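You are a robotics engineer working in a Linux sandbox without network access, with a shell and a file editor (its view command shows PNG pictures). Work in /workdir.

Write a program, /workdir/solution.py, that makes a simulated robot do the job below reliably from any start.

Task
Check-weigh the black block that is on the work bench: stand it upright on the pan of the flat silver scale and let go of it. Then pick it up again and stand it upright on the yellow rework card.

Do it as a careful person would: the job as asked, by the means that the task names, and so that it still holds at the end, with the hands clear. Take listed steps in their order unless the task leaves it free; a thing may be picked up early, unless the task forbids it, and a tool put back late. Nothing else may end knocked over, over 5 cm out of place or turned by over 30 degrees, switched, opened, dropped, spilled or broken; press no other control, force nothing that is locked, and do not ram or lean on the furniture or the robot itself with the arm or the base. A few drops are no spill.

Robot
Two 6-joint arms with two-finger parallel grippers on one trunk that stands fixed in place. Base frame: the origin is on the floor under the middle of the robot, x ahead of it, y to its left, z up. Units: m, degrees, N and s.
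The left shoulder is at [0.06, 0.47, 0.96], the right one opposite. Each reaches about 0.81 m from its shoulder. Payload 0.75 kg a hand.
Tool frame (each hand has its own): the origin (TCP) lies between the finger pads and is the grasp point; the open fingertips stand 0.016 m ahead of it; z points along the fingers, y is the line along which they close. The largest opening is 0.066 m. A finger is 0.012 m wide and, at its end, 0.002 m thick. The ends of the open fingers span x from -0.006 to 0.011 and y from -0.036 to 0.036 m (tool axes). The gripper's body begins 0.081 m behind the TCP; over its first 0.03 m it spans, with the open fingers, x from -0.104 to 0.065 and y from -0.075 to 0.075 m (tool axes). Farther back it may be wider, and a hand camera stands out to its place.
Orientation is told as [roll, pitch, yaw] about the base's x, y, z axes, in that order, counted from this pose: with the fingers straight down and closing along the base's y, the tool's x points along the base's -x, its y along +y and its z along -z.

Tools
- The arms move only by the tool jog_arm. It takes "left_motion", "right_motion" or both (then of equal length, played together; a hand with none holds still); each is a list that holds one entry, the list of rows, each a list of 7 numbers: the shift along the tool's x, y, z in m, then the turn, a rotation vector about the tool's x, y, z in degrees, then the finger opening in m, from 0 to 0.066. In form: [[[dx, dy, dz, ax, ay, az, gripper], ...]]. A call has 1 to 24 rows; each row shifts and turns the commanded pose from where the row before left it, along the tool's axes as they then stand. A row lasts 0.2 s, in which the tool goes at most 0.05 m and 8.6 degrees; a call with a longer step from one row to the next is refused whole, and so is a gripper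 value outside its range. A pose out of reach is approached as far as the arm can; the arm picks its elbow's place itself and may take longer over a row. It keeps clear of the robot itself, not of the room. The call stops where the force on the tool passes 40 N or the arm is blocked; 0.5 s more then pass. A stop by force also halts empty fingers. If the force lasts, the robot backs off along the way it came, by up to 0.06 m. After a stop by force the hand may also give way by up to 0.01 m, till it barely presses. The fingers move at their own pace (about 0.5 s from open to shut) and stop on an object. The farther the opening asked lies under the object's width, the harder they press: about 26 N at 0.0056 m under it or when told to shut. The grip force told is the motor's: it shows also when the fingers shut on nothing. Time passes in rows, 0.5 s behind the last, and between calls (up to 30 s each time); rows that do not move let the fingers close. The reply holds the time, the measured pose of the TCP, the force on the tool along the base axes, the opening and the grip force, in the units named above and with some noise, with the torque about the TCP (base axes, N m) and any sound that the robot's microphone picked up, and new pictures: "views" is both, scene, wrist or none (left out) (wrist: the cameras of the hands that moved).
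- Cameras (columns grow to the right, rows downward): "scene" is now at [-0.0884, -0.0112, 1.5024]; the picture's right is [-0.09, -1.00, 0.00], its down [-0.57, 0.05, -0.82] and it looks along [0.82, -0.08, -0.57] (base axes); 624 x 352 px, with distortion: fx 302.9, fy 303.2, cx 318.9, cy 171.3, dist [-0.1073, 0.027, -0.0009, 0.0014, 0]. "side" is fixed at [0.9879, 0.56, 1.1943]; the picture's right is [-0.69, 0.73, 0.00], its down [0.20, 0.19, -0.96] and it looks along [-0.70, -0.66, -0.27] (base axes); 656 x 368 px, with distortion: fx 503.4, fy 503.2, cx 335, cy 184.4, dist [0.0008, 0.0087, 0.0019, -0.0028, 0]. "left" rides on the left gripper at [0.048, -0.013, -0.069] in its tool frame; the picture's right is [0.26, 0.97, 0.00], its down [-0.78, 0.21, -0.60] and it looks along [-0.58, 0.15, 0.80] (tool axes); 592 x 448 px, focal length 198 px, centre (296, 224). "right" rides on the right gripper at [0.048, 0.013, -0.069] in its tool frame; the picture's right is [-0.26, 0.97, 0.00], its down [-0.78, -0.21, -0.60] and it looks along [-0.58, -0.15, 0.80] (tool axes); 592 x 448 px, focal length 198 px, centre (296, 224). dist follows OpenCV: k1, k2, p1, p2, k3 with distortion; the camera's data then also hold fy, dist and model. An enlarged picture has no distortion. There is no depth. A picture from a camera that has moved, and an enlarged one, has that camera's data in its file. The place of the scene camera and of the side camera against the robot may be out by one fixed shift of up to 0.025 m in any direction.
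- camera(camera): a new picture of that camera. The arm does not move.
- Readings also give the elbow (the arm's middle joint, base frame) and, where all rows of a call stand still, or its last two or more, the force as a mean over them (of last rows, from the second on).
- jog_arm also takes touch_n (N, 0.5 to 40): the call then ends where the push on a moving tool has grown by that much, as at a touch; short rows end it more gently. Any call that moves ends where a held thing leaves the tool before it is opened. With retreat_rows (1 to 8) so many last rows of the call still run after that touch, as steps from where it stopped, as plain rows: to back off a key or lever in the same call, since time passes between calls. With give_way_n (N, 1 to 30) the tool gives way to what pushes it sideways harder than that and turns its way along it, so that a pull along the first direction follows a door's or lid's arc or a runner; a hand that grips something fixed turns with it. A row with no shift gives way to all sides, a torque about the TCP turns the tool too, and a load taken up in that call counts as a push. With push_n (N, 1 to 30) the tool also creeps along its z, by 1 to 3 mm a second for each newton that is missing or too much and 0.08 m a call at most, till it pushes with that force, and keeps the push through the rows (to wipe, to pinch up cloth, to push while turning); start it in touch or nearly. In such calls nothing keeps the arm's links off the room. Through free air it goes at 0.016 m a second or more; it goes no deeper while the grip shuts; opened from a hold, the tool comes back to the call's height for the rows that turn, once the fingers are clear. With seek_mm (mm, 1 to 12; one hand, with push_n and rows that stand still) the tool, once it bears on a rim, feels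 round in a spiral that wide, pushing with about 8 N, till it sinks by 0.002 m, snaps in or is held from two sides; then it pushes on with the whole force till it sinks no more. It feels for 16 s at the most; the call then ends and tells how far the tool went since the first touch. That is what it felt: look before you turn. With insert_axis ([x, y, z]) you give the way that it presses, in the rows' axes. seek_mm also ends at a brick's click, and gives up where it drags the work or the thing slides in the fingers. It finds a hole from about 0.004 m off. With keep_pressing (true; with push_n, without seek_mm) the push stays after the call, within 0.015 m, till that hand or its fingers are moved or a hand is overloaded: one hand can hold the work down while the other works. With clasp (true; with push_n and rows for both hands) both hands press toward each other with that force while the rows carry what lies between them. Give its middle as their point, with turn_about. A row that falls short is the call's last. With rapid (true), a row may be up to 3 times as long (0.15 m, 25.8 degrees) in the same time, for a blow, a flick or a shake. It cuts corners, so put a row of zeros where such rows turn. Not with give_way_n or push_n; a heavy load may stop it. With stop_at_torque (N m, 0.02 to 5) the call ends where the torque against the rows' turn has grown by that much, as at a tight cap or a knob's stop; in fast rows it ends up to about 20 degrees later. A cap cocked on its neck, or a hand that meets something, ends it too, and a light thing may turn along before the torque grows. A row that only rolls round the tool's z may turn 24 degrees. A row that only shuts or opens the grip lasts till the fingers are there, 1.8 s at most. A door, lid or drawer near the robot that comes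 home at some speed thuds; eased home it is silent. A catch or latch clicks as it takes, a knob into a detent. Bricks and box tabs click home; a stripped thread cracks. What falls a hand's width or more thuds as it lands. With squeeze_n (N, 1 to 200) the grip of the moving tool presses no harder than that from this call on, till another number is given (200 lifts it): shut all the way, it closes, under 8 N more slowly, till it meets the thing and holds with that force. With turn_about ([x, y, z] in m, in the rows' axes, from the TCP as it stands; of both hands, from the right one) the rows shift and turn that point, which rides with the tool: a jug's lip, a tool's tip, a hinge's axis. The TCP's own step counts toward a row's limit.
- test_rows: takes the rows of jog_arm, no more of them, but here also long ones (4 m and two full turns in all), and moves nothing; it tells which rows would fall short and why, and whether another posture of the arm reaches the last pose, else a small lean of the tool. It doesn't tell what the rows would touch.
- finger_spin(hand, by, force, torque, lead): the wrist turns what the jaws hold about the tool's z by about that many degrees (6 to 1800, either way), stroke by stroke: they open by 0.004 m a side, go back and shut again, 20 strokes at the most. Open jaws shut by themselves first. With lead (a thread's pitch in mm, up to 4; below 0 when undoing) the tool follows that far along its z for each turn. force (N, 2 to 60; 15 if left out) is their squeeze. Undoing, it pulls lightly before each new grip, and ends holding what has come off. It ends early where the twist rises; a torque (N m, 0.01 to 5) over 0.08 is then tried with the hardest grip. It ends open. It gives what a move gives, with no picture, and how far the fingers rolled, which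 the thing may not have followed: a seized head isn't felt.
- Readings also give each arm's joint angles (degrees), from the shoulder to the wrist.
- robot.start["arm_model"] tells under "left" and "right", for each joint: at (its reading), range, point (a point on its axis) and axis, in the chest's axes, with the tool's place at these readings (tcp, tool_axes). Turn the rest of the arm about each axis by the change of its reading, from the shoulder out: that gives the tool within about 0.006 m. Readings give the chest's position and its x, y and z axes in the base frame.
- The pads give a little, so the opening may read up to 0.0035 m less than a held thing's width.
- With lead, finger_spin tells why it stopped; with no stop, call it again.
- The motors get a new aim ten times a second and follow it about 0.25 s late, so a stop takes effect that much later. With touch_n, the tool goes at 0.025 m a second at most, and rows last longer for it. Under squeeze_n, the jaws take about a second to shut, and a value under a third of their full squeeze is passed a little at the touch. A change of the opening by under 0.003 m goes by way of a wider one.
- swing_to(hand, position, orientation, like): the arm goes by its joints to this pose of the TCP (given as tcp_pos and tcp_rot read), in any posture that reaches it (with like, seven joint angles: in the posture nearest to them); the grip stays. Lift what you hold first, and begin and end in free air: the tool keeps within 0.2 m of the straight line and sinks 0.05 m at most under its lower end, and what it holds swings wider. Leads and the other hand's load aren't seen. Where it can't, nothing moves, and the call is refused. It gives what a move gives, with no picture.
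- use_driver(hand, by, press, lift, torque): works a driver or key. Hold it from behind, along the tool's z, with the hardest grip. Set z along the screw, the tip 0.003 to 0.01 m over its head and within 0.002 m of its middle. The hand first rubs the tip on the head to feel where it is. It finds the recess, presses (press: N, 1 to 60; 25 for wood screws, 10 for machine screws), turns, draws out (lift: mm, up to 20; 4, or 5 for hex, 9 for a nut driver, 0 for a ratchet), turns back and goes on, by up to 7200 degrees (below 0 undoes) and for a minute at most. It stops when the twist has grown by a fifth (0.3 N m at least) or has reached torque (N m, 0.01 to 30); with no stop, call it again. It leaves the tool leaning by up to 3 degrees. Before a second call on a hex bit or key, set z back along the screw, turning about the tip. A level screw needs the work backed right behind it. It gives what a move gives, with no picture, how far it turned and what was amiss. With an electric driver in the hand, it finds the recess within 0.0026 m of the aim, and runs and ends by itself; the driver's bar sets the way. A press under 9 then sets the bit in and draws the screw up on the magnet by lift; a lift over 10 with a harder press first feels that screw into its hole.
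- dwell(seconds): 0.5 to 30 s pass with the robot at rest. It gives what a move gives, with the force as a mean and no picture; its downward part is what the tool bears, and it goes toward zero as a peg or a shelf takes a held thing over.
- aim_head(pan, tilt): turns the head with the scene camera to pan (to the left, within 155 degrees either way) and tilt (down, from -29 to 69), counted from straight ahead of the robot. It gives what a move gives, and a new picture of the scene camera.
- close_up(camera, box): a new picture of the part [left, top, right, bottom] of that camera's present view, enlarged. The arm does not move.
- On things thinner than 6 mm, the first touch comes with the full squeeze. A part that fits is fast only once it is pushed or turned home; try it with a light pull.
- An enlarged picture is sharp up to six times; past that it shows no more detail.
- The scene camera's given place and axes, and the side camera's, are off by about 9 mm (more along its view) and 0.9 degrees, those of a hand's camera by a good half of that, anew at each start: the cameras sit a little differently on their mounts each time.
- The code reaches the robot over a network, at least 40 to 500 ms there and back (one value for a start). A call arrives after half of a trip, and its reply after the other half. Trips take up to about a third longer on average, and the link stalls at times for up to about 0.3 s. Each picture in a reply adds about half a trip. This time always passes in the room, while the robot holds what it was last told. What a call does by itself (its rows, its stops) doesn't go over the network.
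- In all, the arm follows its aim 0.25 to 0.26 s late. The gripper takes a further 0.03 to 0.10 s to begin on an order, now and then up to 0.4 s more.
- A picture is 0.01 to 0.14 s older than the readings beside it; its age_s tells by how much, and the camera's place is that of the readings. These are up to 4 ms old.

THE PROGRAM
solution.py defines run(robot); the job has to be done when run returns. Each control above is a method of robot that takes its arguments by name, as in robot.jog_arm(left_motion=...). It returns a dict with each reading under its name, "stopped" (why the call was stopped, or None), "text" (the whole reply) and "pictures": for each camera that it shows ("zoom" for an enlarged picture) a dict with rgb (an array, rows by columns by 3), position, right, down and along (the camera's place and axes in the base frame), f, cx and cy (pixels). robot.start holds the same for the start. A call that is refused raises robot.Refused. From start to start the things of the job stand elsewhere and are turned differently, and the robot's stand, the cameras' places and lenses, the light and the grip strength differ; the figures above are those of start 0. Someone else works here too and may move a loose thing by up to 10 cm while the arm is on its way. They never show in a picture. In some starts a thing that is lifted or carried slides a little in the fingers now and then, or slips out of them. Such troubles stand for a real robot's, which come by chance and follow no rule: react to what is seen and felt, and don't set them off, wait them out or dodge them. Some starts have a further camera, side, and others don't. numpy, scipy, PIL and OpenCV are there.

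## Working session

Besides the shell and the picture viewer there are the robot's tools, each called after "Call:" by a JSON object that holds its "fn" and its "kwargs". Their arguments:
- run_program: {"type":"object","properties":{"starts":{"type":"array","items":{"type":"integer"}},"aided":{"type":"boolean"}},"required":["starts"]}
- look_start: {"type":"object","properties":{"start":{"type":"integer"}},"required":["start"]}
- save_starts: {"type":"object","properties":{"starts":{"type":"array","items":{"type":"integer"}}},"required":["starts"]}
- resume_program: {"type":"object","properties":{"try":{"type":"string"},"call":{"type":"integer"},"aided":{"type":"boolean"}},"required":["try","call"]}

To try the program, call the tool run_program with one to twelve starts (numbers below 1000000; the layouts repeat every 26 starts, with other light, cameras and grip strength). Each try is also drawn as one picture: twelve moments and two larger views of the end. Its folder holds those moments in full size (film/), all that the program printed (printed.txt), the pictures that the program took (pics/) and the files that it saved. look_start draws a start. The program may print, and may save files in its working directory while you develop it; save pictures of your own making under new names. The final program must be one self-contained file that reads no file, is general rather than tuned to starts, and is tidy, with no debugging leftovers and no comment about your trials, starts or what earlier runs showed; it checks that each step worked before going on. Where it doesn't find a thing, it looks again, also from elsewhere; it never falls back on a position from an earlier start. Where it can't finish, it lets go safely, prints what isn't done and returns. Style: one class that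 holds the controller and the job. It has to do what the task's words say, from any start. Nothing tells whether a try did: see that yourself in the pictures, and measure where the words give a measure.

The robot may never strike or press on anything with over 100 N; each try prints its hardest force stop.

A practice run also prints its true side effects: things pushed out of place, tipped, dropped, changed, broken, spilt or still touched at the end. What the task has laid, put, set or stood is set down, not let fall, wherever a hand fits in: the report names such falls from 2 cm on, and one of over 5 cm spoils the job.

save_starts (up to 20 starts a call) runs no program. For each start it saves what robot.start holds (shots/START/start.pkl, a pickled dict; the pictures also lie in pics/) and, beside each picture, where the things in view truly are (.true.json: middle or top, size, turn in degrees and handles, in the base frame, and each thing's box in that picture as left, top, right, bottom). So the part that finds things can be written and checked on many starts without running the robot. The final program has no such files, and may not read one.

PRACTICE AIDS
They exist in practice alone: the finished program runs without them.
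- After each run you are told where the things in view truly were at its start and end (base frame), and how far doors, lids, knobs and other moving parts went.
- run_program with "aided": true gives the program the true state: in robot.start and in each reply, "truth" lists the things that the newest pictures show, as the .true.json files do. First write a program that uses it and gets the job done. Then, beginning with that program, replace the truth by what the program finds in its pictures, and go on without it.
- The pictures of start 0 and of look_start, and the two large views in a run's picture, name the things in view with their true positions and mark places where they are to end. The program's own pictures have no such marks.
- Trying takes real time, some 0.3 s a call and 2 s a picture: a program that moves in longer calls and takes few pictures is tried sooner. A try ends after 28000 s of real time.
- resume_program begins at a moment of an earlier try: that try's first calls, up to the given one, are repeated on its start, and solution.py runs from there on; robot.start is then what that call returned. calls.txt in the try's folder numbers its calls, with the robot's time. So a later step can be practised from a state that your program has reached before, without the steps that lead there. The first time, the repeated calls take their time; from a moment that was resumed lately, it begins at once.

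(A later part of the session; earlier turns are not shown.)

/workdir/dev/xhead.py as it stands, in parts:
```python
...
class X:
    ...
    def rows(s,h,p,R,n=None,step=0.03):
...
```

Call:
{"fn": "run_program", "kwargs": {"starts": [2002,2029,2056,2083,2110,2137,2164,2191,2218,2245,2272,2299]}}

```text
start 2002: the program ran to its end; ended at 159 s after 143 calls; force stops 0; side effects: none; picture: runs/015_start2002/film.png
truly, at the start (base frame, m): black block middle [0.452, 0.044, 0.898], turned 142.0 degrees; parts scale pan top [0.509, 0.28, 0.868], turned -90.0 degrees; rework card middle [0.542, 0.061, 0.85], turned -82.0 degrees; parts scale tare button middle [0.405, 0.225, 0.869], slid to -0.0 (shut 0.0, open 0.002); oil cup middle [0.66, -0.57, 0.885], turned -90.0 degrees; air valve lever middle [0.64, -0.759, 0.849], turned to 0.0 degrees (shut 0.0, open 90.0); parts scale middle [0.491, 0.28, 0.859], turned -90.0 degrees; emergency stop button middle [0.775, -0.612, 0.965], slid to 0.0 (shut 0.0, open 0.007); reset button middle [0.775, -0.515, 0.943], slid to -0.0 (shut 0.0, open 0.004)
truly, at the end (base frame, m): black block middle [0.543, 0.057, 0.898], turned 128.0 degrees; parts scale pan top [0.509, 0.28, 0.868], turned -90.0 degrees; rework card middle [0.542, 0.061, 0.85], turned -82.0 degrees; parts scale middle [0.491, 0.28, 0.859], turned -90.0 degrees; parts scale tare button middle [0.405, 0.225, 0.869], slid to -0.0 (shut 0.0, open 0.002); plug gauge middle [0.587, 0.635, 0.856], turned -78.0 degrees; oil cup middle [0.66, -0.57, 0.885], turned -90.0 degrees; stop button middle [0.775, -0.42, 0.943], slid to -0.0 (shut 0.0, open 0.004)
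truly, parts that move: parts scale tare button slides from 0 (shut) to 2 (open) mm: -0 at the start, -0 to -0 on the way, -0 at the end; air valve lever turns from 0 (shut) to 90 (open) degrees: 0 at the start, 0 to 0 on the way, 0 at the end; emergency stop button slides from 0 (shut) to 7 (open) mm: 0 at the start, 0 to 0 on the way, 0 at the end; reset button slides from 0 (shut) to 4 (open) mm: -0 at the start, -0 to -0 on the way, -0 at the end; stop button slides from 0 (shut) to 4 (open) mm: -0 at the start, -0 to -0 on the way, -0 at the end; line start button slides from 0 (shut) to 4 (open) mm: -0 at the start, -0 to -0 on the way, -0 at the end
Done: the block was stood on the scale and now stands on the rework card.

start 2029: the program ran to its end; ended at 286 s after 218 calls; force stops 0; side effects: none; picture: runs/015_start2029/film.png
truly, at the start (base frame, m): black block middle [0.358, 0.067, 0.898], turned -59.0 degrees; parts scale pan top [0.548, 0.174, 0.868], turned -90.0 degrees; rework card middle [0.604, -0.053, 0.85], turned -137.0 degrees; parts scale tare button middle [0.444, 0.119, 0.869], slid to -0.0 (shut 0.0, open 0.002); parts scale middle [0.53, 0.174, 0.859], turned -90.0 degrees; pivot bush middle [0.648, -0.222, 0.863], turned -70.0 degrees; pivot bush middle [0.678, -0.208, 0.863], turned -50.0 degrees; pivot bush middle [0.677, -0.253, 0.864], turned -76.0 degrees; parts bin middle [0.71, -0.22, 0.885], turned -90.0 degrees; pivot bush middle [0.722, -0.184, 0.864], turned -131.0 degrees; pivot bush middle [0.724, -0.239, 0.864], turned 34.0 degrees
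truly, at the end (base frame, m): black block middle [0.608, -0.049, 0.898], turned -140.0 degrees; parts scale pan top [0.548, 0.174, 0.868], turned -90.0 degrees; rework card middle [0.604, -0.053, 0.85], turned -137.0 degrees; plug gauge middle [0.626, 0.529, 0.856], turned -78.0 degrees; oil cup middle [0.61, -0.62, 0.885], turned -90.0 degrees; stop button middle [0.725, -0.47, 0.943], slid to -0.0 (shut 0.0, open 0.004); parts scale middle [0.53, 0.174, 0.859], turned -90.0 degrees; line start button middle [0.725, -0.375, 0.943], slid to -0.0 (shut 0.0, open 0.004); parts scale tare button middle [0.444, 0.119, 0.869], slid to -0.0 (shut 0.0, open 0.002); reset button middle [0.725, -0.565, 0.943], slid to -0.0 (shut 0.0, open 0.004); pivot bush middle [0.648, -0.222, 0.863], turned -70.0 degrees; emergency stop button middle [0.725, -0.662, 0.965], slid to 0.0 (shut 0.0, open 0.007); pivot bush middle [0.677, -0.253, 0.864], turned -76.0 degrees
truly, parts that move: parts scale tare button slides from 0 (shut) to 2 (open) mm: -0 at the start, -0 to -0 on the way, -0 at the end; line start button slides from 0 (shut) to 4 (open) mm: -0 at the start, -0 to -0 on the way, -0 at the end; emergency stop button slides from 0 (shut) to 7 (open) mm: 0 at the start, 0 to 0 on the way, 0 at the end; stop button slides from 0 (shut) to 4 (open) mm: -0 at the start, -0 to -0 on the way, -0 at the end; reset button slides from 0 (shut) to 4 (open) mm: -0 at the start, -0 to -0 on the way, -0 at the end; far belt button slides from 0 (shut) to 4 (open) mm: -0 at the start, -0 to -0 on the way, -0 at the end
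the left arm was stopped (stopped in row 5 (left hand): the held thing left the tool; the commanded pose is now the measured one)
the left arm was stopped (stopped in row 1 (left hand): the held thing left the tool; the commanded pose is now the measured one)
Done: the block was stood on the scale and now stands on the rework card.

start 2056: the program ran to its end; ended at 137 s after 131 calls; force stops 0; side effects: none; picture: runs/015_start2056/film.png
truly, at the start (base frame, m): black block middle [0.323, 0.152, 0.898], turned -158.0 degrees; parts scale pan top [0.548, 0.31, 0.868], turned -90.0 degrees; rework card middle [0.483, 0.013, 0.85], turned 162.0 degrees; parts scale tare button middle [0.444, 0.255, 0.869], slid to -0.0 (shut 0.0, open 0.002); parts scale middle [0.53, 0.31, 0.859], turned -90.0 degrees
truly, at the end (base frame, m): black block middle [0.486, 0.008, 0.898], turned 151.0 degrees; parts scale pan top [0.548, 0.31, 0.868], turned -90.0 degrees; rework card middle [0.483, 0.013, 0.85], turned 163.0 degrees; parts scale tare button middle [0.444, 0.255, 0.869], slid to -0.0 (shut 0.0, open 0.002); parts scale middle [0.53, 0.31, 0.859], turned -90.0 degrees; oil cup middle [0.61, -0.62, 0.885], turned -90.0 degrees; stop button middle [0.725, -0.47, 0.943], slid to -0.0 (shut 0.0, open 0.004); line start button middle [0.725, -0.375, 0.943], slid to -0.0 (shut 0.0, open 0.004); reset button middle [0.725, -0.565, 0.943], slid to -0.0 (shut 0.0, open 0.004); plug gauge middle [0.626, 0.665, 0.856], turned -78.0 degrees; pivot bush middle [0.648, -0.222, 0.863], turned -70.0 degrees; pivot bush middle [0.677, -0.253, 0.864], turned -76.0 degrees; emergency stop button middle [0.725, -0.662, 0.965], slid to 0.0 (shut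 0.0, open 0.007)
truly, parts that move: parts scale tare button slides from 0 (shut) to 2 (open) mm: -0 at the start, -0 to -0 on the way, -0 at the end; stop button slides from 0 (shut) to 4 (open) mm: -0 at the start, -0 to -0 on the way, -0 at the end; line start button slides from 0 (shut) to 4 (open) mm: -0 at the start, -0 to -0 on the way, -0 at the end; reset button slides from 0 (shut) to 4 (open) mm: -0 at the start, -0 to -0 on the way, -0 at the end; emergency stop button slides from 0 (shut) to 7 (open) mm: 0 at the start, 0 to 0 on the way, 0 at the end
Done: the block was stood on the scale and now stands on the rework card.

start 2083: the program ran to its end; ended at 247 s after 189 calls; force stops 0; side effects: none; picture: runs/015_start2083/film.png
truly, at the start (base frame, m): black block middle [0.435, -0.009, 0.898], turned 82.0 degrees; parts scale pan top [0.548, 0.128, 0.868], turned -90.0 degrees; rework card middle [0.498, -0.135, 0.85], turned -22.0 degrees; parts scale tare button middle [0.444, 0.073, 0.869], slid to -0.0 (shut 0.0, open 0.002); parts scale middle [0.53, 0.128, 0.859], turned -90.0 degrees; pivot bush middle [0.648, -0.222, 0.863], turned -70.0 degrees; pivot bush middle [0.652, -0.192, 0.863], turned -90.0 degrees; pivot bush middle [0.678, -0.208, 0.863], turned -50.0 degrees; pivot bush middle [0.677, -0.253, 0.864], turned -76.0 degrees
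truly, at the end (base frame, m): black block middle [0.503, -0.134, 0.898], turned -11.0 degrees; parts scale pan top [0.548, 0.128, 0.868], turned -90.0 degrees; rework card middle [0.498, -0.135, 0.85], turned -22.0 degrees; plug gauge middle [0.626, 0.483, 0.856], turned -78.0 degrees; oil cup middle [0.61, -0.62, 0.885], turned -90.0 degrees; stop button middle [0.725, -0.47, 0.943], slid to -0.0 (shut 0.0, open 0.004); line start button middle [0.725, -0.375, 0.943], slid to -0.0 (shut 0.0, open 0.004); reset button middle [0.725, -0.565, 0.943], slid to -0.0 (shut 0.0, open 0.004); parts scale middle [0.53, 0.128, 0.859], turned -90.0 degrees; pivot bush middle [0.648, -0.222, 0.863], turned -70.0 degrees; emergency stop button middle [0.725, -0.662, 0.965], slid to 0.0 (shut 0.0, open 0.007); pivot bush middle [0.677, -0.253, 0.864], turned -76.0 degrees
truly, parts that move: parts scale tare button slides from 0 (shut) to 2 (open) mm: -0 at the start, -0 to -0 on the way, -0 at the end; stop button slides from 0 (shut) to 4 (open) mm: -0 at the start, -0 to -0 on the way, -0 at the end; line start button slides from 0 (shut) to 4 (open) mm: -0 at the start, -0 to -0 on the way, -0 at the end; reset button slides from 0 (shut) to 4 (open) mm: -0 at the start, -0 to -0 on the way, -0 at the end; emergency stop button slides from 0 (shut) to 7 (open) mm: 0 at the start, 0 to 0 on the way, 0 at the end; far belt button slides from 0 (shut) to 4 (open) mm: -0 at the start, -0 to -0 on the way, -0 at the end
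Done: the block was stood on the scale and now stands on the rework card.

start 2110: the program ran to its end; ended at 214 s after 183 calls; force stops 0; side effects: none; picture: runs/015_start2110/film.png
truly, at the start (base frame, m): black block middle [0.356, 0.087, 0.898], turned 155.0 degrees; parts scale pan top [0.548, 0.127, 0.868], turned -90.0 degrees; rework card middle [0.5, -0.188, 0.85], turned 27.0 degrees; parts scale tare button middle [0.444, 0.072, 0.869], slid to -0.0 (shut 0.0, open 0.002); parts scale middle [0.53, 0.127, 0.859], turned -90.0 degrees
truly, at the end (base frame, m): black block middle [0.507, -0.185, 0.898], turned 25.0 degrees; parts scale pan top [0.548, 0.127, 0.868], turned -90.0 degrees; rework card middle [0.5, -0.188, 0.85], turned 27.0 degrees; plug gauge middle [0.626, 0.482, 0.856], turned -78.0 degrees; oil cup middle [0.61, -0.62, 0.885], turned -90.0 degrees; stop button middle [0.725, -0.47, 0.943], slid to -0.0 (shut 0.0, open 0.004); line start button middle [0.725, -0.375, 0.943], slid to -0.0 (shut 0.0, open 0.004); reset button middle [0.725, -0.565, 0.943], slid to -0.0 (shut 0.0, open 0.004); pivot bush middle [0.648, -0.222, 0.863], turned -70.0 degrees; parts scale middle [0.53, 0.127, 0.859], turned -90.0 degrees; pivot bush middle [0.677, -0.253, 0.864], turned -76.0 degrees; emergency stop button middle [0.725, -0.662, 0.965], slid to 0.0 (shut 0.0, open 0.007)
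truly, parts that move: parts scale tare button slides from 0 (shut) to 2 (open) mm: -0 at the start, -0 to -0 on the way, -0 at the end; stop button slides from 0 (shut) to 4 (open) mm: -0 at the start, -0 to -0 on the way, -0 at the end; line start button slides from 0 (shut) to 4 (open) mm: -0 at the start, -0 to -0 on the way, -0 at the end; reset button slides from 0 (shut) to 4 (open) mm: -0 at the start, -0 to -0 on the way, -0 at the end; emergency stop button slides from 0 (shut) to 7 (open) mm: 0 at the start, 0 to 0 on the way, 0 at the end; far belt button slides from 0 (shut) to 4 (open) mm: -0 at the start, -0 to -0 on the way, -0 at the end; near belt button slides from 0 (shut) to 4 (open) mm: -0 at the start, -0 to -0 on the way, -0 at the end
Done: the block was stood on the scale and now stands on the rework card.

start 2137: the program ran to its end; ended at 332 s after 287 calls; force stops 0; side effects: none; picture: runs/015_start2137/film.png
truly, at the start (base frame, m): black block middle [0.31, 0.006, 0.898], turned -157.0 degrees; parts scale pan top [0.537, 0.23, 0.868], turned -90.0 degrees; rework card middle [0.464, -0.069, 0.85], turned -21.0 degrees; parts scale tare button middle [0.433, 0.175, 0.869], slid to -0.0 (shut 0.0, open 0.002); parts scale middle [0.519, 0.23, 0.859], turned -90.0 degrees; pivot bush middle [0.602, -0.192, 0.863], turned -90.0 degrees; pivot bush middle [0.628, -0.208, 0.863], turned -50.0 degrees; pivot bush middle [0.627, -0.253, 0.864], turned -76.0 degrees
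truly, at the end (base frame, m): black block middle [0.47, -0.063, 0.898], turned -179.0 degrees; parts scale pan top [0.537, 0.23, 0.868], turned -90.0 degrees; rework card middle [0.464, -0.069, 0.85], turned -21.0 degrees; oil cup middle [0.56, -0.62, 0.885], turned -90.0 degrees; stop button middle [0.675, -0.47, 0.943], slid to -0.0 (shut 0.0, open 0.004); line start button middle [0.675, -0.375, 0.943], slid to -0.0 (shut 0.0, open 0.004); parts scale middle [0.519, 0.23, 0.859], turned -90.0 degrees; reset button middle [0.675, -0.565, 0.943], slid to -0.0 (shut 0.0, open 0.004); parts scale tare button middle [0.433, 0.175, 0.869], slid to -0.0 (shut 0.0, open 0.002); plug gauge middle [0.615, 0.585, 0.856], turned -78.0 degrees; emergency stop button middle [0.675, -0.662, 0.965], slid to 0.0 (shut 0.0, open 0.007); pivot bush middle [0.598, -0.222, 0.863], turned -70.0 degrees; pivot bush middle [0.627, -0.253, 0.864], turned -76.0 degrees; pivot bush middle [0.602, -0.192, 0.863], turned -90.0 degrees; pivot bush middle [0.628, -0.208, 0.863], turned -50.0 degrees; near belt button middle [0.765, -0.47, 0.943], slid to -0.0 (shut 0.0, open 0.004)
truly, parts that move: parts scale tare button slides from 0 (shut) to 2 (open) mm: -0 at the start, -0 to -0 on the way, -0 at the end; stop button slides from 0 (shut) to 4 (open) mm: -0 at the start, -0 to -0 on the way, -0 at the end; reset button slides from 0 (shut) to 4 (open) mm: -0 at the start, -0 to -0 on the way, -0 at the end; emergency stop button slides from 0 (shut) to 7 (open) mm: 0 at the start, 0 to 0 on the way, 0 at the end; near belt button slides from 0 (shut) to 4 (open) mm: -0 at the start, -0 to -0 on the way, -0 at the end; far belt button slides from 0 (shut) to 4 (open) mm: -0 at the start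, -0 to -0 on the way, -0 at the end; line start button slides from 0 (shut) to 4 (open) mm: -0 at the start, -0 to -0 on the way, -0 at the end
the block has slid in the left hand
Done: the block was stood on the scale and now stands on the rework card.

start 2164: the program ran to its end; ended at 295 s after 228 calls; force stops 0; side effects: none; picture: runs/015_start2164/film.png
truly, at the start (base frame, m): black block middle [0.327, -0.021, 0.898], turned -120.0 degrees; parts scale pan top [0.548, 0.217, 0.868], turned -90.0 degrees; rework card middle [0.601, -0.057, 0.85], turned 4.0 degrees; parts scale tare button middle [0.444, 0.162, 0.869], slid to -0.0 (shut 0.0, open 0.002); parts scale middle [0.53, 0.217, 0.859], turned -90.0 degrees
truly, at the end (base frame, m): black block middle [0.604, -0.054, 0.898], turned -154.0 degrees; parts scale pan top [0.548, 0.217, 0.868], turned -90.0 degrees; rework card middle [0.601, -0.057, 0.85], turned 4.0 degrees; oil cup middle [0.61, -0.57, 0.885], turned -90.0 degrees; parts scale middle [0.53, 0.217, 0.859], turned -90.0 degrees; parts scale tare button middle [0.444, 0.162, 0.869], slid to -0.0 (shut 0.0, open 0.002); plug gauge middle [0.626, 0.572, 0.856], turned -78.0 degrees; stop button middle [0.725, -0.42, 0.943], slid to -0.0 (shut 0.0, open 0.004); reset button middle [0.725, -0.515, 0.943], slid to -0.0 (shut 0.0, open 0.004); line start button middle [0.725, -0.325, 0.943], slid to -0.0 (shut 0.0, open 0.004); emergency stop button middle [0.725, -0.612, 0.965], slid to 0.0 (shut 0.0, open 0.007)
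truly, parts that move: parts scale tare button slides from 0 (shut) to 2 (open) mm: -0 at the start, -0 to -0 on the way, -0 at the end; stop button slides from 0 (shut) to 4 (open) mm: -0 at the start, -0 to -0 on the way, -0 at the end; line start button slides from 0 (shut) to 4 (open) mm: -0 at the start, -0 to -0 on the way, -0 at the end; emergency stop button slides from 0 (shut) to 7 (open) mm: 0 at the start, 0 to 0 on the way, 0 at the end; reset button slides from 0 (shut) to 4 (open) mm: -0 at the start, -0 to -0 on the way, -0 at the end; line direction switch turns from -40 (shut) to 40 (open) degrees: -40 at the start, -40 to -40 on the way, -40 at the end
Done: the block was stood on the scale and now stands on the rework card.

start 2191: the program ran to its end; ended at 257 s after 210 calls; force stops 0; side effects: none; picture: runs/015_start2191/film.png
truly, at the start (base frame, m): black block middle [0.436, 0.174, 0.898], turned 89.0 degrees; parts scale pan top [0.595, 0.23, 0.868], turned -90.0 degrees; rework card middle [0.543, -0.068, 0.85], turned -80.0 degrees; parts scale tare button middle [0.491, 0.175, 0.869], slid to -0.0 (shut 0.0, open 0.002); pivot bush middle [0.678, -0.208, 0.863], turned -50.0 degrees; parts scale middle [0.577, 0.23, 0.859], turned -90.0 degrees; pivot bush middle [0.677, -0.253, 0.864], turned -76.0 degrees; parts bin middle [0.71, -0.22, 0.885], turned -90.0 degrees; pivot bush middle [0.722, -0.184, 0.864], turned -131.0 degrees; pivot bush middle [0.724, -0.239, 0.864], turned 34.0 degrees
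truly, at the end (base frame, m): black block middle [0.547, -0.064, 0.898], turned 70.0 degrees; parts scale pan top [0.595, 0.23, 0.868], turned -90.0 degrees; rework card middle [0.543, -0.068, 0.85], turned -80.0 degrees; oil cup middle [0.61, -0.62, 0.885], turned -90.0 degrees; parts scale tare button middle [0.491, 0.175, 0.869], slid to -0.0 (shut 0.0, open 0.002); parts scale middle [0.577, 0.23, 0.859], turned -90.0 degrees; stop button middle [0.725, -0.47, 0.943], slid to -0.0 (shut 0.0, open 0.004); line start button middle [0.725, -0.375, 0.943], slid to -0.0 (shut 0.0, open 0.004); reset button middle [0.725, -0.565, 0.943], slid to -0.0 (shut 0.0, open 0.004); plug gauge middle [0.673, 0.585, 0.856], turned -78.0 degrees; pivot bush middle [0.648, -0.222, 0.863], turned -70.0 degrees; emergency stop button middle [0.725, -0.662, 0.965], slid to 0.0 (shut 0.0, open 0.007); pivot bush middle [0.677, -0.253, 0.864], turned -76.0 degrees
truly, parts that move: parts scale tare button slides from 0 (shut) to 2 (open) mm: -0 at the start, -0 to -0 on the way, -0 at the end; stop button slides from 0 (shut) to 4 (open) mm: -0 at the start, -0 to -0 on the way, -0 at the end; line start button slides from 0 (shut) to 4 (open) mm: -0 at the start, -0 to -0 on the way, -0 at the end; reset button slides from 0 (shut) to 4 (open) mm: -0 at the start, -0 to -0 on the way, -0 at the end; emergency stop button slides from 0 (shut) to 7 (open) mm: 0 at the start, 0 to 0 on the way, 0 at the end; far belt button slides from 0 (shut) to 4 (open) mm: -0 at the start, -0 to -0 on the way, -0 at the end
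Done: the block was stood on the scale and now stands on the rework card.

start 2218: the program ran to its end; ended at 251 s after 253 calls; force stops 0; side effects: none; picture: runs/015_start2218/film.png
truly, at the start (base frame, m): black block middle [0.312, -0.071, 0.898], turned 39.0 degrees; parts scale pan top [0.498, 0.082, 0.868], turned -90.0 degrees; rework card middle [0.591, -0.095, 0.85], turned 65.0 degrees; parts scale tare button middle [0.394, 0.027, 0.869], slid to -0.0 (shut 0.0, open 0.002); parts scale middle [0.48, 0.082, 0.859], turned -90.0 degrees; pivot bush middle [0.602, -0.242, 0.863], turned -90.0 degrees; pivot bush middle [0.628, -0.258, 0.863], turned -50.0 degrees
truly, at the end (base frame, m): black block middle [0.602, -0.094, 0.898], turned 52.0 degrees; parts scale pan top [0.498, 0.082, 0.868], turned -90.0 degrees; rework card middle [0.591, -0.095, 0.85], turned 65.0 degrees; plug gauge middle [0.576, 0.437, 0.856], turned -78.0 degrees; line start button middle [0.675, -0.425, 0.943], slid to -0.0 (shut 0.0, open 0.004); stop button middle [0.675, -0.52, 0.943], slid to -0.0 (shut 0.0, open 0.004); oil cup middle [0.56, -0.67, 0.885], turned -90.0 degrees; pivot bush middle [0.598, -0.272, 0.863], turned -70.0 degrees; pivot bush middle [0.627, -0.303, 0.864], turned -76.0 degrees; reset button middle [0.675, -0.615, 0.943], slid to -0.0 (shut 0.0, open 0.004); pivot bush middle [0.602, -0.242, 0.863], turned -90.0 degrees; pivot bush middle [0.628, -0.258, 0.863], turned -50.0 degrees; parts bin middle [0.66, -0.27, 0.885], turned -90.0 degrees; pivot bush middle [0.674, -0.289, 0.864], turned 34.0 degrees; emergency stop button middle [0.675, -0.712, 0.965], slid to 0.0 (shut 0.0, open 0.007); far belt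 button middle [0.765, -0.425, 0.943], slid to -0.0 (shut 0.0, open 0.004)
truly, parts that move: parts scale tare button slides from 0 (shut) to 2 (open) mm: -0 at the start, -0 to -0 on the way, -0 at the end; line start button slides from 0 (shut) to 4 (open) mm: -0 at the start, -0 to -0 on the way, -0 at the end; far belt button slides from 0 (shut) to 4 (open) mm: -0 at the start, -0 to -0 on the way, -0 at the end; stop button slides from 0 (shut) to 4 (open) mm: -0 at the start, -0 to -0 on the way, -0 at the end; reset button slides from 0 (shut) to 4 (open) mm: -0 at the start, -0 to -0 on the way, -0 at the end; near belt button slides from 0 (shut) to 4 (open) mm: -0 at the start, -0 to -0 on the way, -0 at the end; emergency stop button slides from 0 (shut) to 7 (open) mm: 0 at the start, 0 to 0 on the way, 0 at the end; line direction switch turns from -40 (shut) to 40 (open) degrees: -40 at the start, -40 to -40 on the way, -40 at the end
Done: the block was stood on the scale and now stands on the rework card.

start 2245: the program ran to its end; ended at 174 s after 144 calls; force stops 0; side effects: none; picture: runs/015_start2245/film.png
truly, at the start (base frame, m): black block middle [0.337, 0.057, 0.898], turned 166.0 degrees; parts scale pan top [0.548, 0.355, 0.868], turned -90.0 degrees; rework card middle [0.483, 0.076, 0.85], turned -14.0 degrees; parts scale tare button middle [0.444, 0.3, 0.869], slid to -0.0 (shut 0.0, open 0.002); parts scale middle [0.53, 0.355, 0.859], turned -90.0 degrees
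truly, at the end (base frame, m): black block middle [0.49, 0.075, 0.898], turned 160.0 degrees; parts scale pan top [0.548, 0.355, 0.868], turned -90.0 degrees; rework card middle [0.483, 0.076, 0.85], turned -14.0 degrees; parts scale tare button middle [0.444, 0.3, 0.869], slid to -0.0 (shut 0.0, open 0.002); parts scale middle [0.53, 0.355, 0.859], turned -90.0 degrees; oil cup middle [0.61, -0.62, 0.885], turned -90.0 degrees; stop button middle [0.725, -0.47, 0.943], slid to -0.0 (shut 0.0, open 0.004); line start button middle [0.725, -0.375, 0.943], slid to -0.0 (shut 0.0, open 0.004); reset button middle [0.725, -0.565, 0.943], slid to -0.0 (shut 0.0, open 0.004); pivot bush middle [0.677, -0.253, 0.864], turned -76.0 degrees; emergency stop button middle [0.725, -0.662, 0.965], slid to 0.0 (shut 0.0, open 0.007); plug gauge middle [0.626, 0.71, 0.856], turned -78.0 degrees
truly, parts that move: parts scale tare button slides from 0 (shut) to 2 (open) mm: -0 at the start, -0 to -0 on the way, -0 at the end; stop button slides from 0 (shut) to 4 (open) mm: -0 at the start, -0 to -0 on the way, -0 at the end; line start button slides from 0 (shut) to 4 (open) mm: -0 at the start, -0 to -0 on the way, -0 at the end; reset button slides from 0 (shut) to 4 (open) mm: -0 at the start, -0 to -0 on the way, -0 at the end; emergency stop button slides from 0 (shut) to 7 (open) mm: 0 at the start, 0 to 0 on the way, 0 at the end
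the block isn't where the left hand expects it
Done: the block was stood on the scale and now stands on the rework card.

start 2272: the program ran to its end; ended at 249 s after 206 calls; force stops 0; side effects: none; picture: runs/015_start2272/film.png
truly, at the start (base frame, m): black block middle [0.342, 0.009, 0.898], turned 8.0 degrees; parts scale pan top [0.548, 0.152, 0.868], turned -90.0 degrees; rework card middle [0.446, -0.134, 0.85], turned 177.0 degrees; parts scale tare button middle [0.444, 0.097, 0.869], slid to -0.0 (shut 0.0, open 0.002); parts scale middle [0.53, 0.152, 0.859], turned -90.0 degrees; pivot bush middle [0.652, -0.192, 0.863], turned -90.0 degrees; pivot bush middle [0.648, -0.222, 0.863], turned -70.0 degrees; pivot bush middle [0.678, -0.208, 0.863], turned -50.0 degrees; pivot bush middle [0.677, -0.253, 0.864], turned -76.0 degrees; parts bin middle [0.71, -0.22, 0.885], turned -90.0 degrees; pivot bush middle [0.722, -0.184, 0.864], turned -131.0 degrees; pivot bush middle [0.724, -0.239, 0.864], turned 34.0 degrees
truly, at the end (base frame, m): black block middle [0.449, -0.129, 0.898], turned 176.0 degrees; parts scale pan top [0.548, 0.152, 0.868], turned -90.0 degrees; rework card middle [0.446, -0.134, 0.85], turned 177.0 degrees; plug gauge middle [0.626, 0.507, 0.856], turned -78.0 degrees; oil cup middle [0.61, -0.62, 0.885], turned -90.0 degrees; stop button middle [0.725, -0.47, 0.943], slid to -0.0 (shut 0.0, open 0.004); line start button middle [0.725, -0.375, 0.943], slid to -0.0 (shut 0.0, open 0.004); reset button middle [0.725, -0.565, 0.943], slid to -0.0 (shut 0.0, open 0.004); parts scale middle [0.53, 0.152, 0.859], turned -90.0 degrees; parts scale tare button middle [0.444, 0.097, 0.869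], slid to -0.0 (shut 0.0, open 0.002); pivot bush middle [0.648, -0.222, 0.863], turned -70.0 degrees; emergency stop button middle [0.725, -0.662, 0.965], slid to 0.0 (shut 0.0, open 0.007); pivot bush middle [0.677, -0.253, 0.864], turned -76.0 degrees
truly, parts that move: parts scale tare button slides from 0 (shut) to 2 (open) mm: -0 at the start, -0 to -0 on the way, -0 at the end; line start button slides from 0 (shut) to 4 (open) mm: -0 at the start, -0 to -0 on the way, -0 at the end; emergency stop button slides from 0 (shut) to 7 (open) mm: 0 at the start, 0 to 0 on the way, 0 at the end; stop button slides from 0 (shut) to 4 (open) mm: -0 at the start, -0 to -0 on the way, -0 at the end; reset button slides from 0 (shut) to 4 (open) mm: -0 at the start, -0 to -0 on the way, -0 at the end; far belt button slides from 0 (shut) to 4 (open) mm: -0 at the start, -0 to -0 on the way, -0 at the end
Done: the block was stood on the scale and now stands on the rework card.

start 2299: the program ran to its end; ended at 327 s after 283 calls; force stops 0; side effects: none; picture: runs/015_start2299/film.png
truly, at the start (base frame, m): black block middle [0.414, -0.198, 0.898], turned 39.0 degrees; parts scale pan top [0.549, 0.08, 0.868], turned -90.0 degrees; rework card middle [0.58, -0.19, 0.85], turned -155.0 degrees; parts scale tare button middle [0.445, 0.025, 0.869], slid to -0.0 (shut 0.0, open 0.002); parts scale middle [0.531, 0.08, 0.859], turned -90.0 degrees; pivot bush middle [0.602, -0.342, 0.863], turned -90.0 degrees; pivot bush middle [0.598, -0.372, 0.863], turned -70.0 degrees; pivot bush middle [0.628, -0.358, 0.863], turned -50.0 degrees; pivot bush middle [0.627, -0.403, 0.864], turned -76.0 degrees; parts bin middle [0.66,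 -0.37, 0.885], turned -90.0 degrees; pivot bush middle [0.672, -0.335, 0.864], turned -131.0 degrees; pivot bush middle [0.674, -0.39, 0.864], turned 34.0 degrees
truly, at the end (base frame, m): black block middle [0.586, -0.188, 0.898], turned 24.0 degrees; parts scale pan top [0.549, 0.08, 0.868], turned -90.0 degrees; rework card middle [0.58, -0.19, 0.85], turned -155.0 degrees; pivot bush middle [0.598, -0.372, 0.863], turned -70.0 degrees; pivot bush middle [0.602, -0.342, 0.863], turned -90.0 degrees; line start button middle [0.675, -0.525, 0.943], slid to -0.0 (shut 0.0, open 0.004); pivot bush middle [0.627, -0.403, 0.864], turned -76.0 degrees; plug gauge middle [0.627, 0.435, 0.856], turned -78.0 degrees; pivot bush middle [0.628, -0.358, 0.863], turned -50.0 degrees; parts bin middle [0.66, -0.37, 0.885], turned -90.0 degrees; stop button middle [0.675, -0.62, 0.943], slid to -0.0 (shut 0.0, open 0.004); pivot bush middle [0.674, -0.39, 0.864], turned 34.0 degrees; pivot bush middle [0.672, -0.335, 0.864], turned -131.0 degrees; oil cup middle [0.56, -0.77, 0.885], turned -90.0 degrees; far belt button middle [0.765, -0.525, 0.943], slid to -0.0 (shut 0.0, open 0.004); reset button middle [0.675, -0.715, 0.943], slid to -0.0 (shut 0.0, open 0.004)
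truly, parts that move: parts scale tare button slides from 0 (shut) to 2 (open) mm: -0 at the start, -0 to -0 on the way, -0 at the end; line start button slides from 0 (shut) to 4 (open) mm: -0 at the start, -0 to -0 on the way, -0 at the end; stop button slides from 0 (shut) to 4 (open) mm: -0 at the start, -0 to -0 on the way, -0 at the end; far belt button slides from 0 (shut) to 4 (open) mm: -0 at the start, -0 to -0 on the way, -0 at the end; reset button slides from 0 (shut) to 4 (open) mm: -0 at the start, -0 to -0 on the way, -0 at the end
the block has slid in the left hand
Done: the block was stood on the scale and now stands on the rework card.
```

```bash
cd /workdir && cmp solution.py dev/final_v1.py && echo same && ls runs/015_start2029 && ls runs/015_start2029/pics | head -8 && cut -c1-170 runs/015_start2029/calls.txt | sed -n '1,12p' && grep -n "left the tool" runs/015_start2029/calls.txt | cut -c1-250; cat dev/sheet.py
```

```text
same
calls.txt
film
film.png
pics
printed.txt
solution.py
000_left.json
000_left.png
000_right.json
000_right.png
000_scene.json
000_scene.png
000_side.json
000_side.png
1 3.1 s jog_arm
2 4.2 s swing_to
3 7.7 s jog_arm
4 8.8 s swing_to
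5 10.2 s aim_head
6 10.6 s close_up
7 13.9 s close_up
8 15.8 s close_up
9 16.5 s close_up
10 17.2 s close_up
11 18.1 s close_up
12 18.8 s camera
import sys,cv2,numpy as np,glob
# usage: sheet.py out cols files...
out,cols=sys.argv[1],int(sys.argv[2]); ims=[]
for f in sys.argv[3:]:
    im=cv2.imread(f); c=np.zeros((448,624,3),np.uint8); s=min(1,624/im.shape[1],448/im.shape[0])
    if s<1: im=cv2.resize(im,None,fx=s,fy=s,interpolation=cv2.INTER_AREA)
    c[:im.shape[0],:im.shape[1]]=im[:448,:624]; cv2.putText(c,'/'.join(f.split('/')[-3::2]),(5,440),0,0.6,(0,255,0),2); ims.append(c)
while len(ims)%cols: ims.append(np.zeros_like(ims[0]))
cv2.imwrite(out,np.vstack([np.hstack(ims[i:i+cols]) for i in range(0,len(ims),cols)]))
```

View /workdir/runs/015_start2029/film.png

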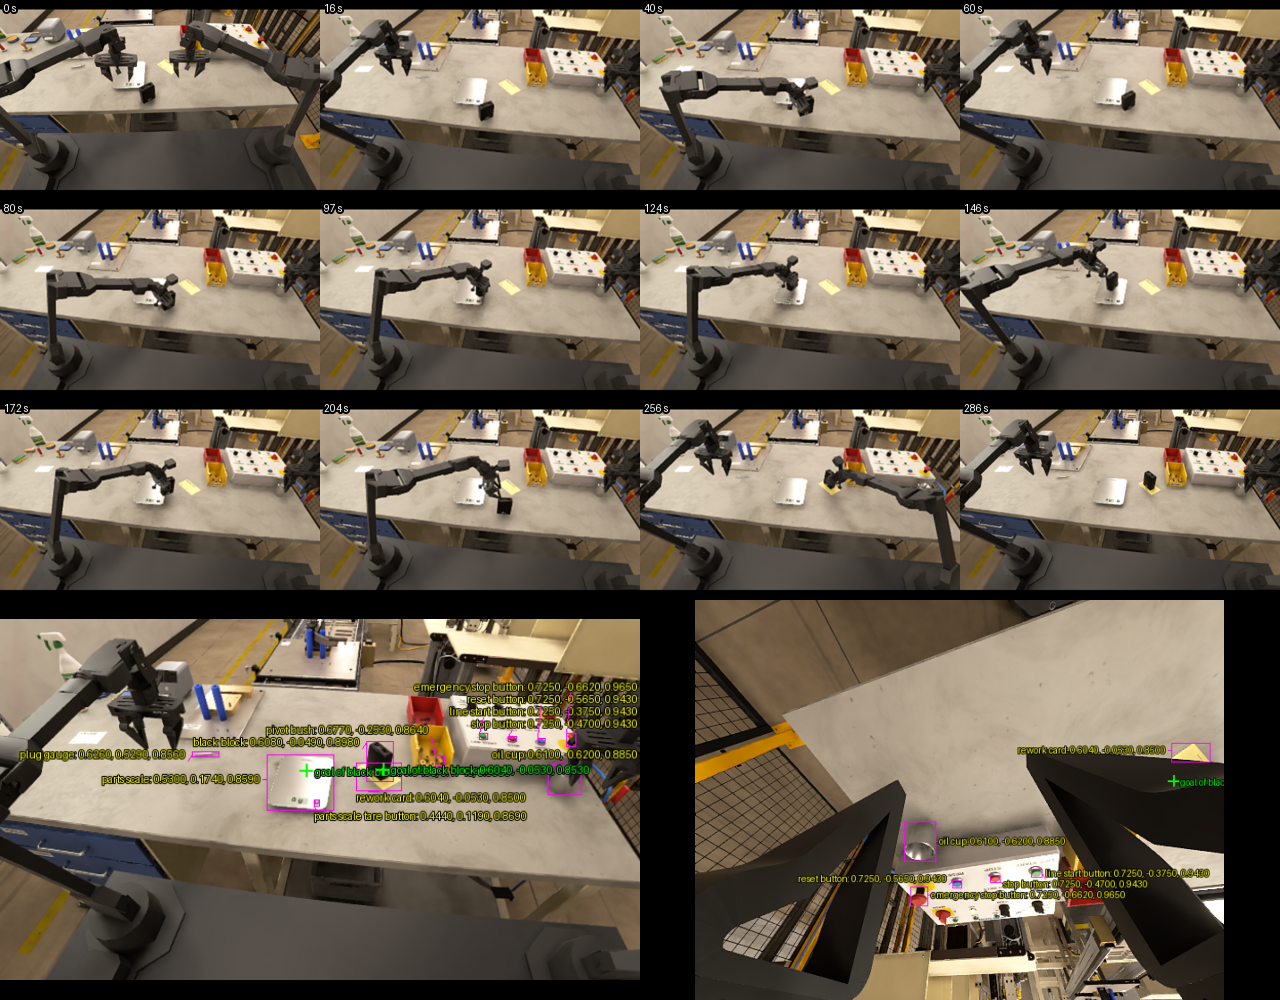

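```bash
cd /workdir && ls runs/015_start2029/pics | sed -n '9,24p' | tr '\n' ' '; cat > dev/pan_sheet.py <<'EOF'
# per run: the close-up of the scale after each park, and the last close-up of the card
import sys,cv2,glob,numpy as np,os
out=sys.argv[1]; rows=[]; W,H=200,150
for d in sys.argv[2:]:
    calls=[l.split() for l in open(d+'/calls.txt') if l[:1].isdigit()]
    names=[c[3] for c in calls]
    zooms=sorted(glob.glob(d+'/pics/*zoom*.png'))
    cu=[i for i,n in enumerate(names) if n=='close_up']
    assert len(cu)==len(zooms),(d,len(cu),len(zooms))
    pick=[z for i,z in zip(cu,zooms) if names[i-1]=='swing_to']+[zooms[-1]]
    ims=[]
    for z in pick:
        im=cv2.resize(cv2.imread(z),(W,H),interpolation=cv2.INTER_AREA)
        cv2.putText(im,d.split('start')[1]+' '+os.path.basename(z)[:3],(3,H-5),0,0.45,(0,0,255),1); ims.append(im)
    rows.append(ims)
n=max(map(len,rows))
cv2.imwrite(out,np.vstack([np.hstack(r+[np.zeros((H,W,3),np.uint8)]*(n-len(r))) for r in rows]))
EOF
D=($(ls -d runs/015_*)); python3 dev/pan_sheet.py dev/pan015a.png ${D[@]:0:6}; python3 dev/pan_sheet.py dev/pan015b.png ${D[@]:6:6}
```

```text
006_scene.json 006_scene.png 007_zoom.json 007_zoom.png 008_zoom.json 008_zoom.png 009_zoom.json 009_zoom.png 011_zoom.json 011_zoom.png 012_zoom.json 012_zoom.png 013_zoom.json 013_zoom.png 014_left.json 014_left.png 
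```

View /workdir/dev/pan015a.png

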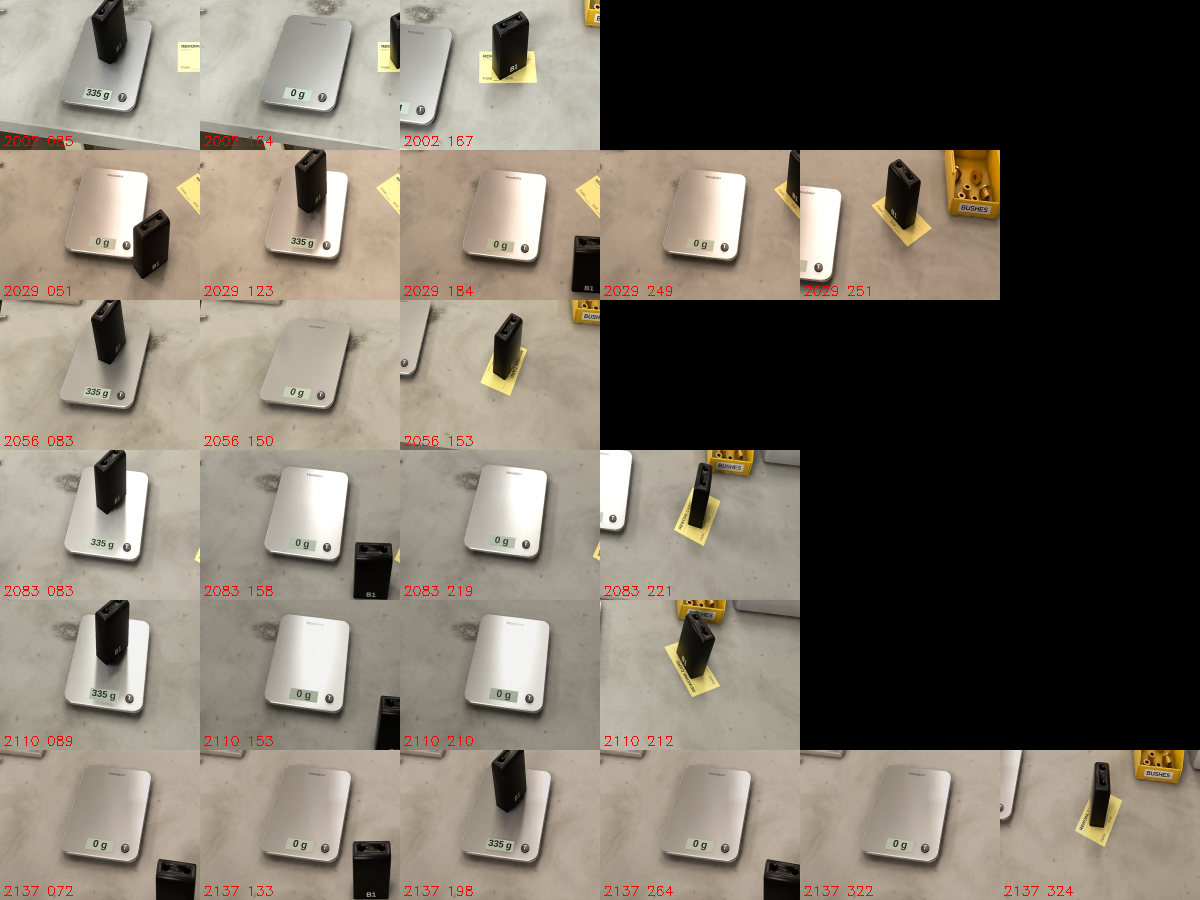

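View /workdir/dev/pan015b.png

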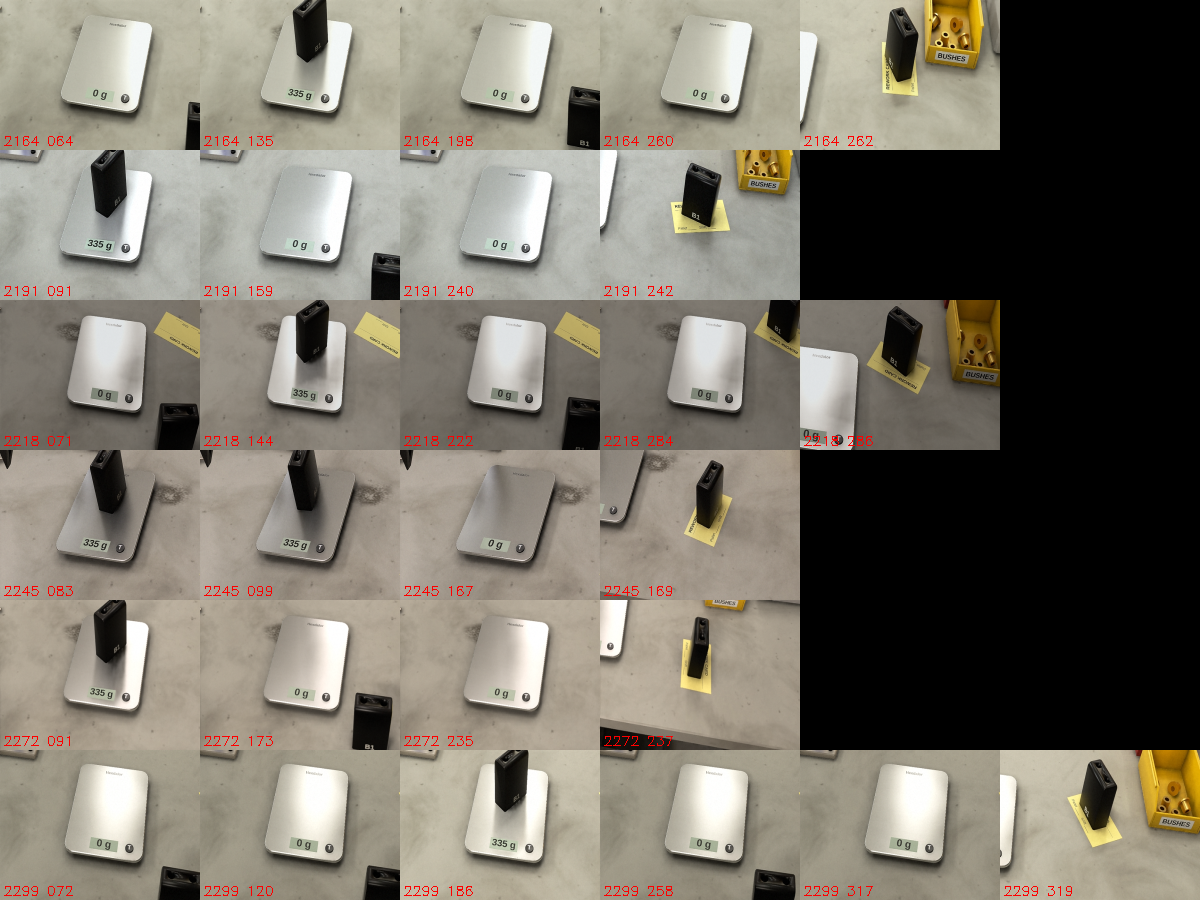

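```bash
cd /workdir && ls runs/015_start2245/pics/*.png | awk -F/ '{n=$4+0} n>=82 && n<=102 {printf "%s ",$4}'; echo; sed -n '70,90p' runs/015_start2245/calls.txt | tr '\n' ';'; echo; ls runs/015_start2029/pics/*.png | awk -F/ '{n=$4+0} n>=24 && n<=54 {printf "%s ",$4}'; echo; sed -n '22,46p' runs/015_start2029/calls.txt | tr '\n' ';'; echo; ls runs/015_start2245/film runs/015_start2029/film | tr '\n' ' '
```

```text
083_zoom.png 084_zoom.png 086_zoom.png 088_left.png 091_left.png 099_zoom.png 100_zoom.png 102_zoom.png 
70 83.9 s close_up;71 85.4 s close_up;72 85.9 s close_up;73 89.8 s jog_arm;74 90.0 s camera;75 93.3 s jog_arm;76 93.5 s camera;77 95.0 s jog_arm;78 96.5 s jog_arm;79 98.0 s jog_arm;80 99.5 s jog_arm;81 103.0 s jog_arm;82 104.0 s swing_to;83 104.2 s close_up;84 105.5 s close_up;85 106.0 s close_up;86 106.6 s close_up;87 107.1 s close_up;88 110.4 s jog_arm;89 110.6 s camera;90 112.9 s jog_arm;
024_left.png 025_zoom.png 032_zoom.png 035_left.png 037_left.png 040_left.png 051_zoom.png 052_zoom.png 053_zoom.png 
22 32.7 s jog_arm;23 33.9 s jog_arm;24 35.1 s jog_arm;25 36.3 s jog_arm;26 37.5 s jog_arm;27 37.8 s close_up;28 39.6 s jog_arm;29 39.9 s camera;30 42.5 s jog_arm;31 42.8 s camera;32 45.1 s jog_arm;33 45.4 s camera;34 48.2 s jog_arm;35 49.2 s jog_arm;36 50.6 s jog_arm;37 52.4 s jog_arm;38 54.0 s jog_arm;39 55.6 s jog_arm;40 60.0 s jog_arm;41 61.0 s swing_to;42 61.3 s close_up;43 63.0 s close_up;44 63.9 s close_up;45 68.2 s jog_arm;46 68.5 s camera;
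runs/015_start2029/film: 00_0s.png 01_16s.png 02_40s.png 03_60s.png 04_80s.png 05_97s.png 06_124s.png 07_146s.png 08_172s.png 09_204s.png 10_256s.png 11_286s.png  runs/015_start2245/film: 00_0s.png 01_10s.png 02_27s.png 03_37s.png 04_57s.png 05_69s.png 06_85s.png 07_100s.png 08_120s.png 09_134s.png 10_158s.png 11_174s.png 
```

```bash
cd /workdir && P=runs/015_start2245/pics; Q=runs/015_start2029/pics; python3 dev/sheet.py dev/s1.png 2 $P/084_zoom.png $P/100_zoom.png $P/088_left.png $P/091_left.png; python3 dev/sheet.py dev/s2.png 2 $Q/035_left.png $Q/037_left.png $Q/040_left.png $Q/052_zoom.png
```

```text
(no output)
```

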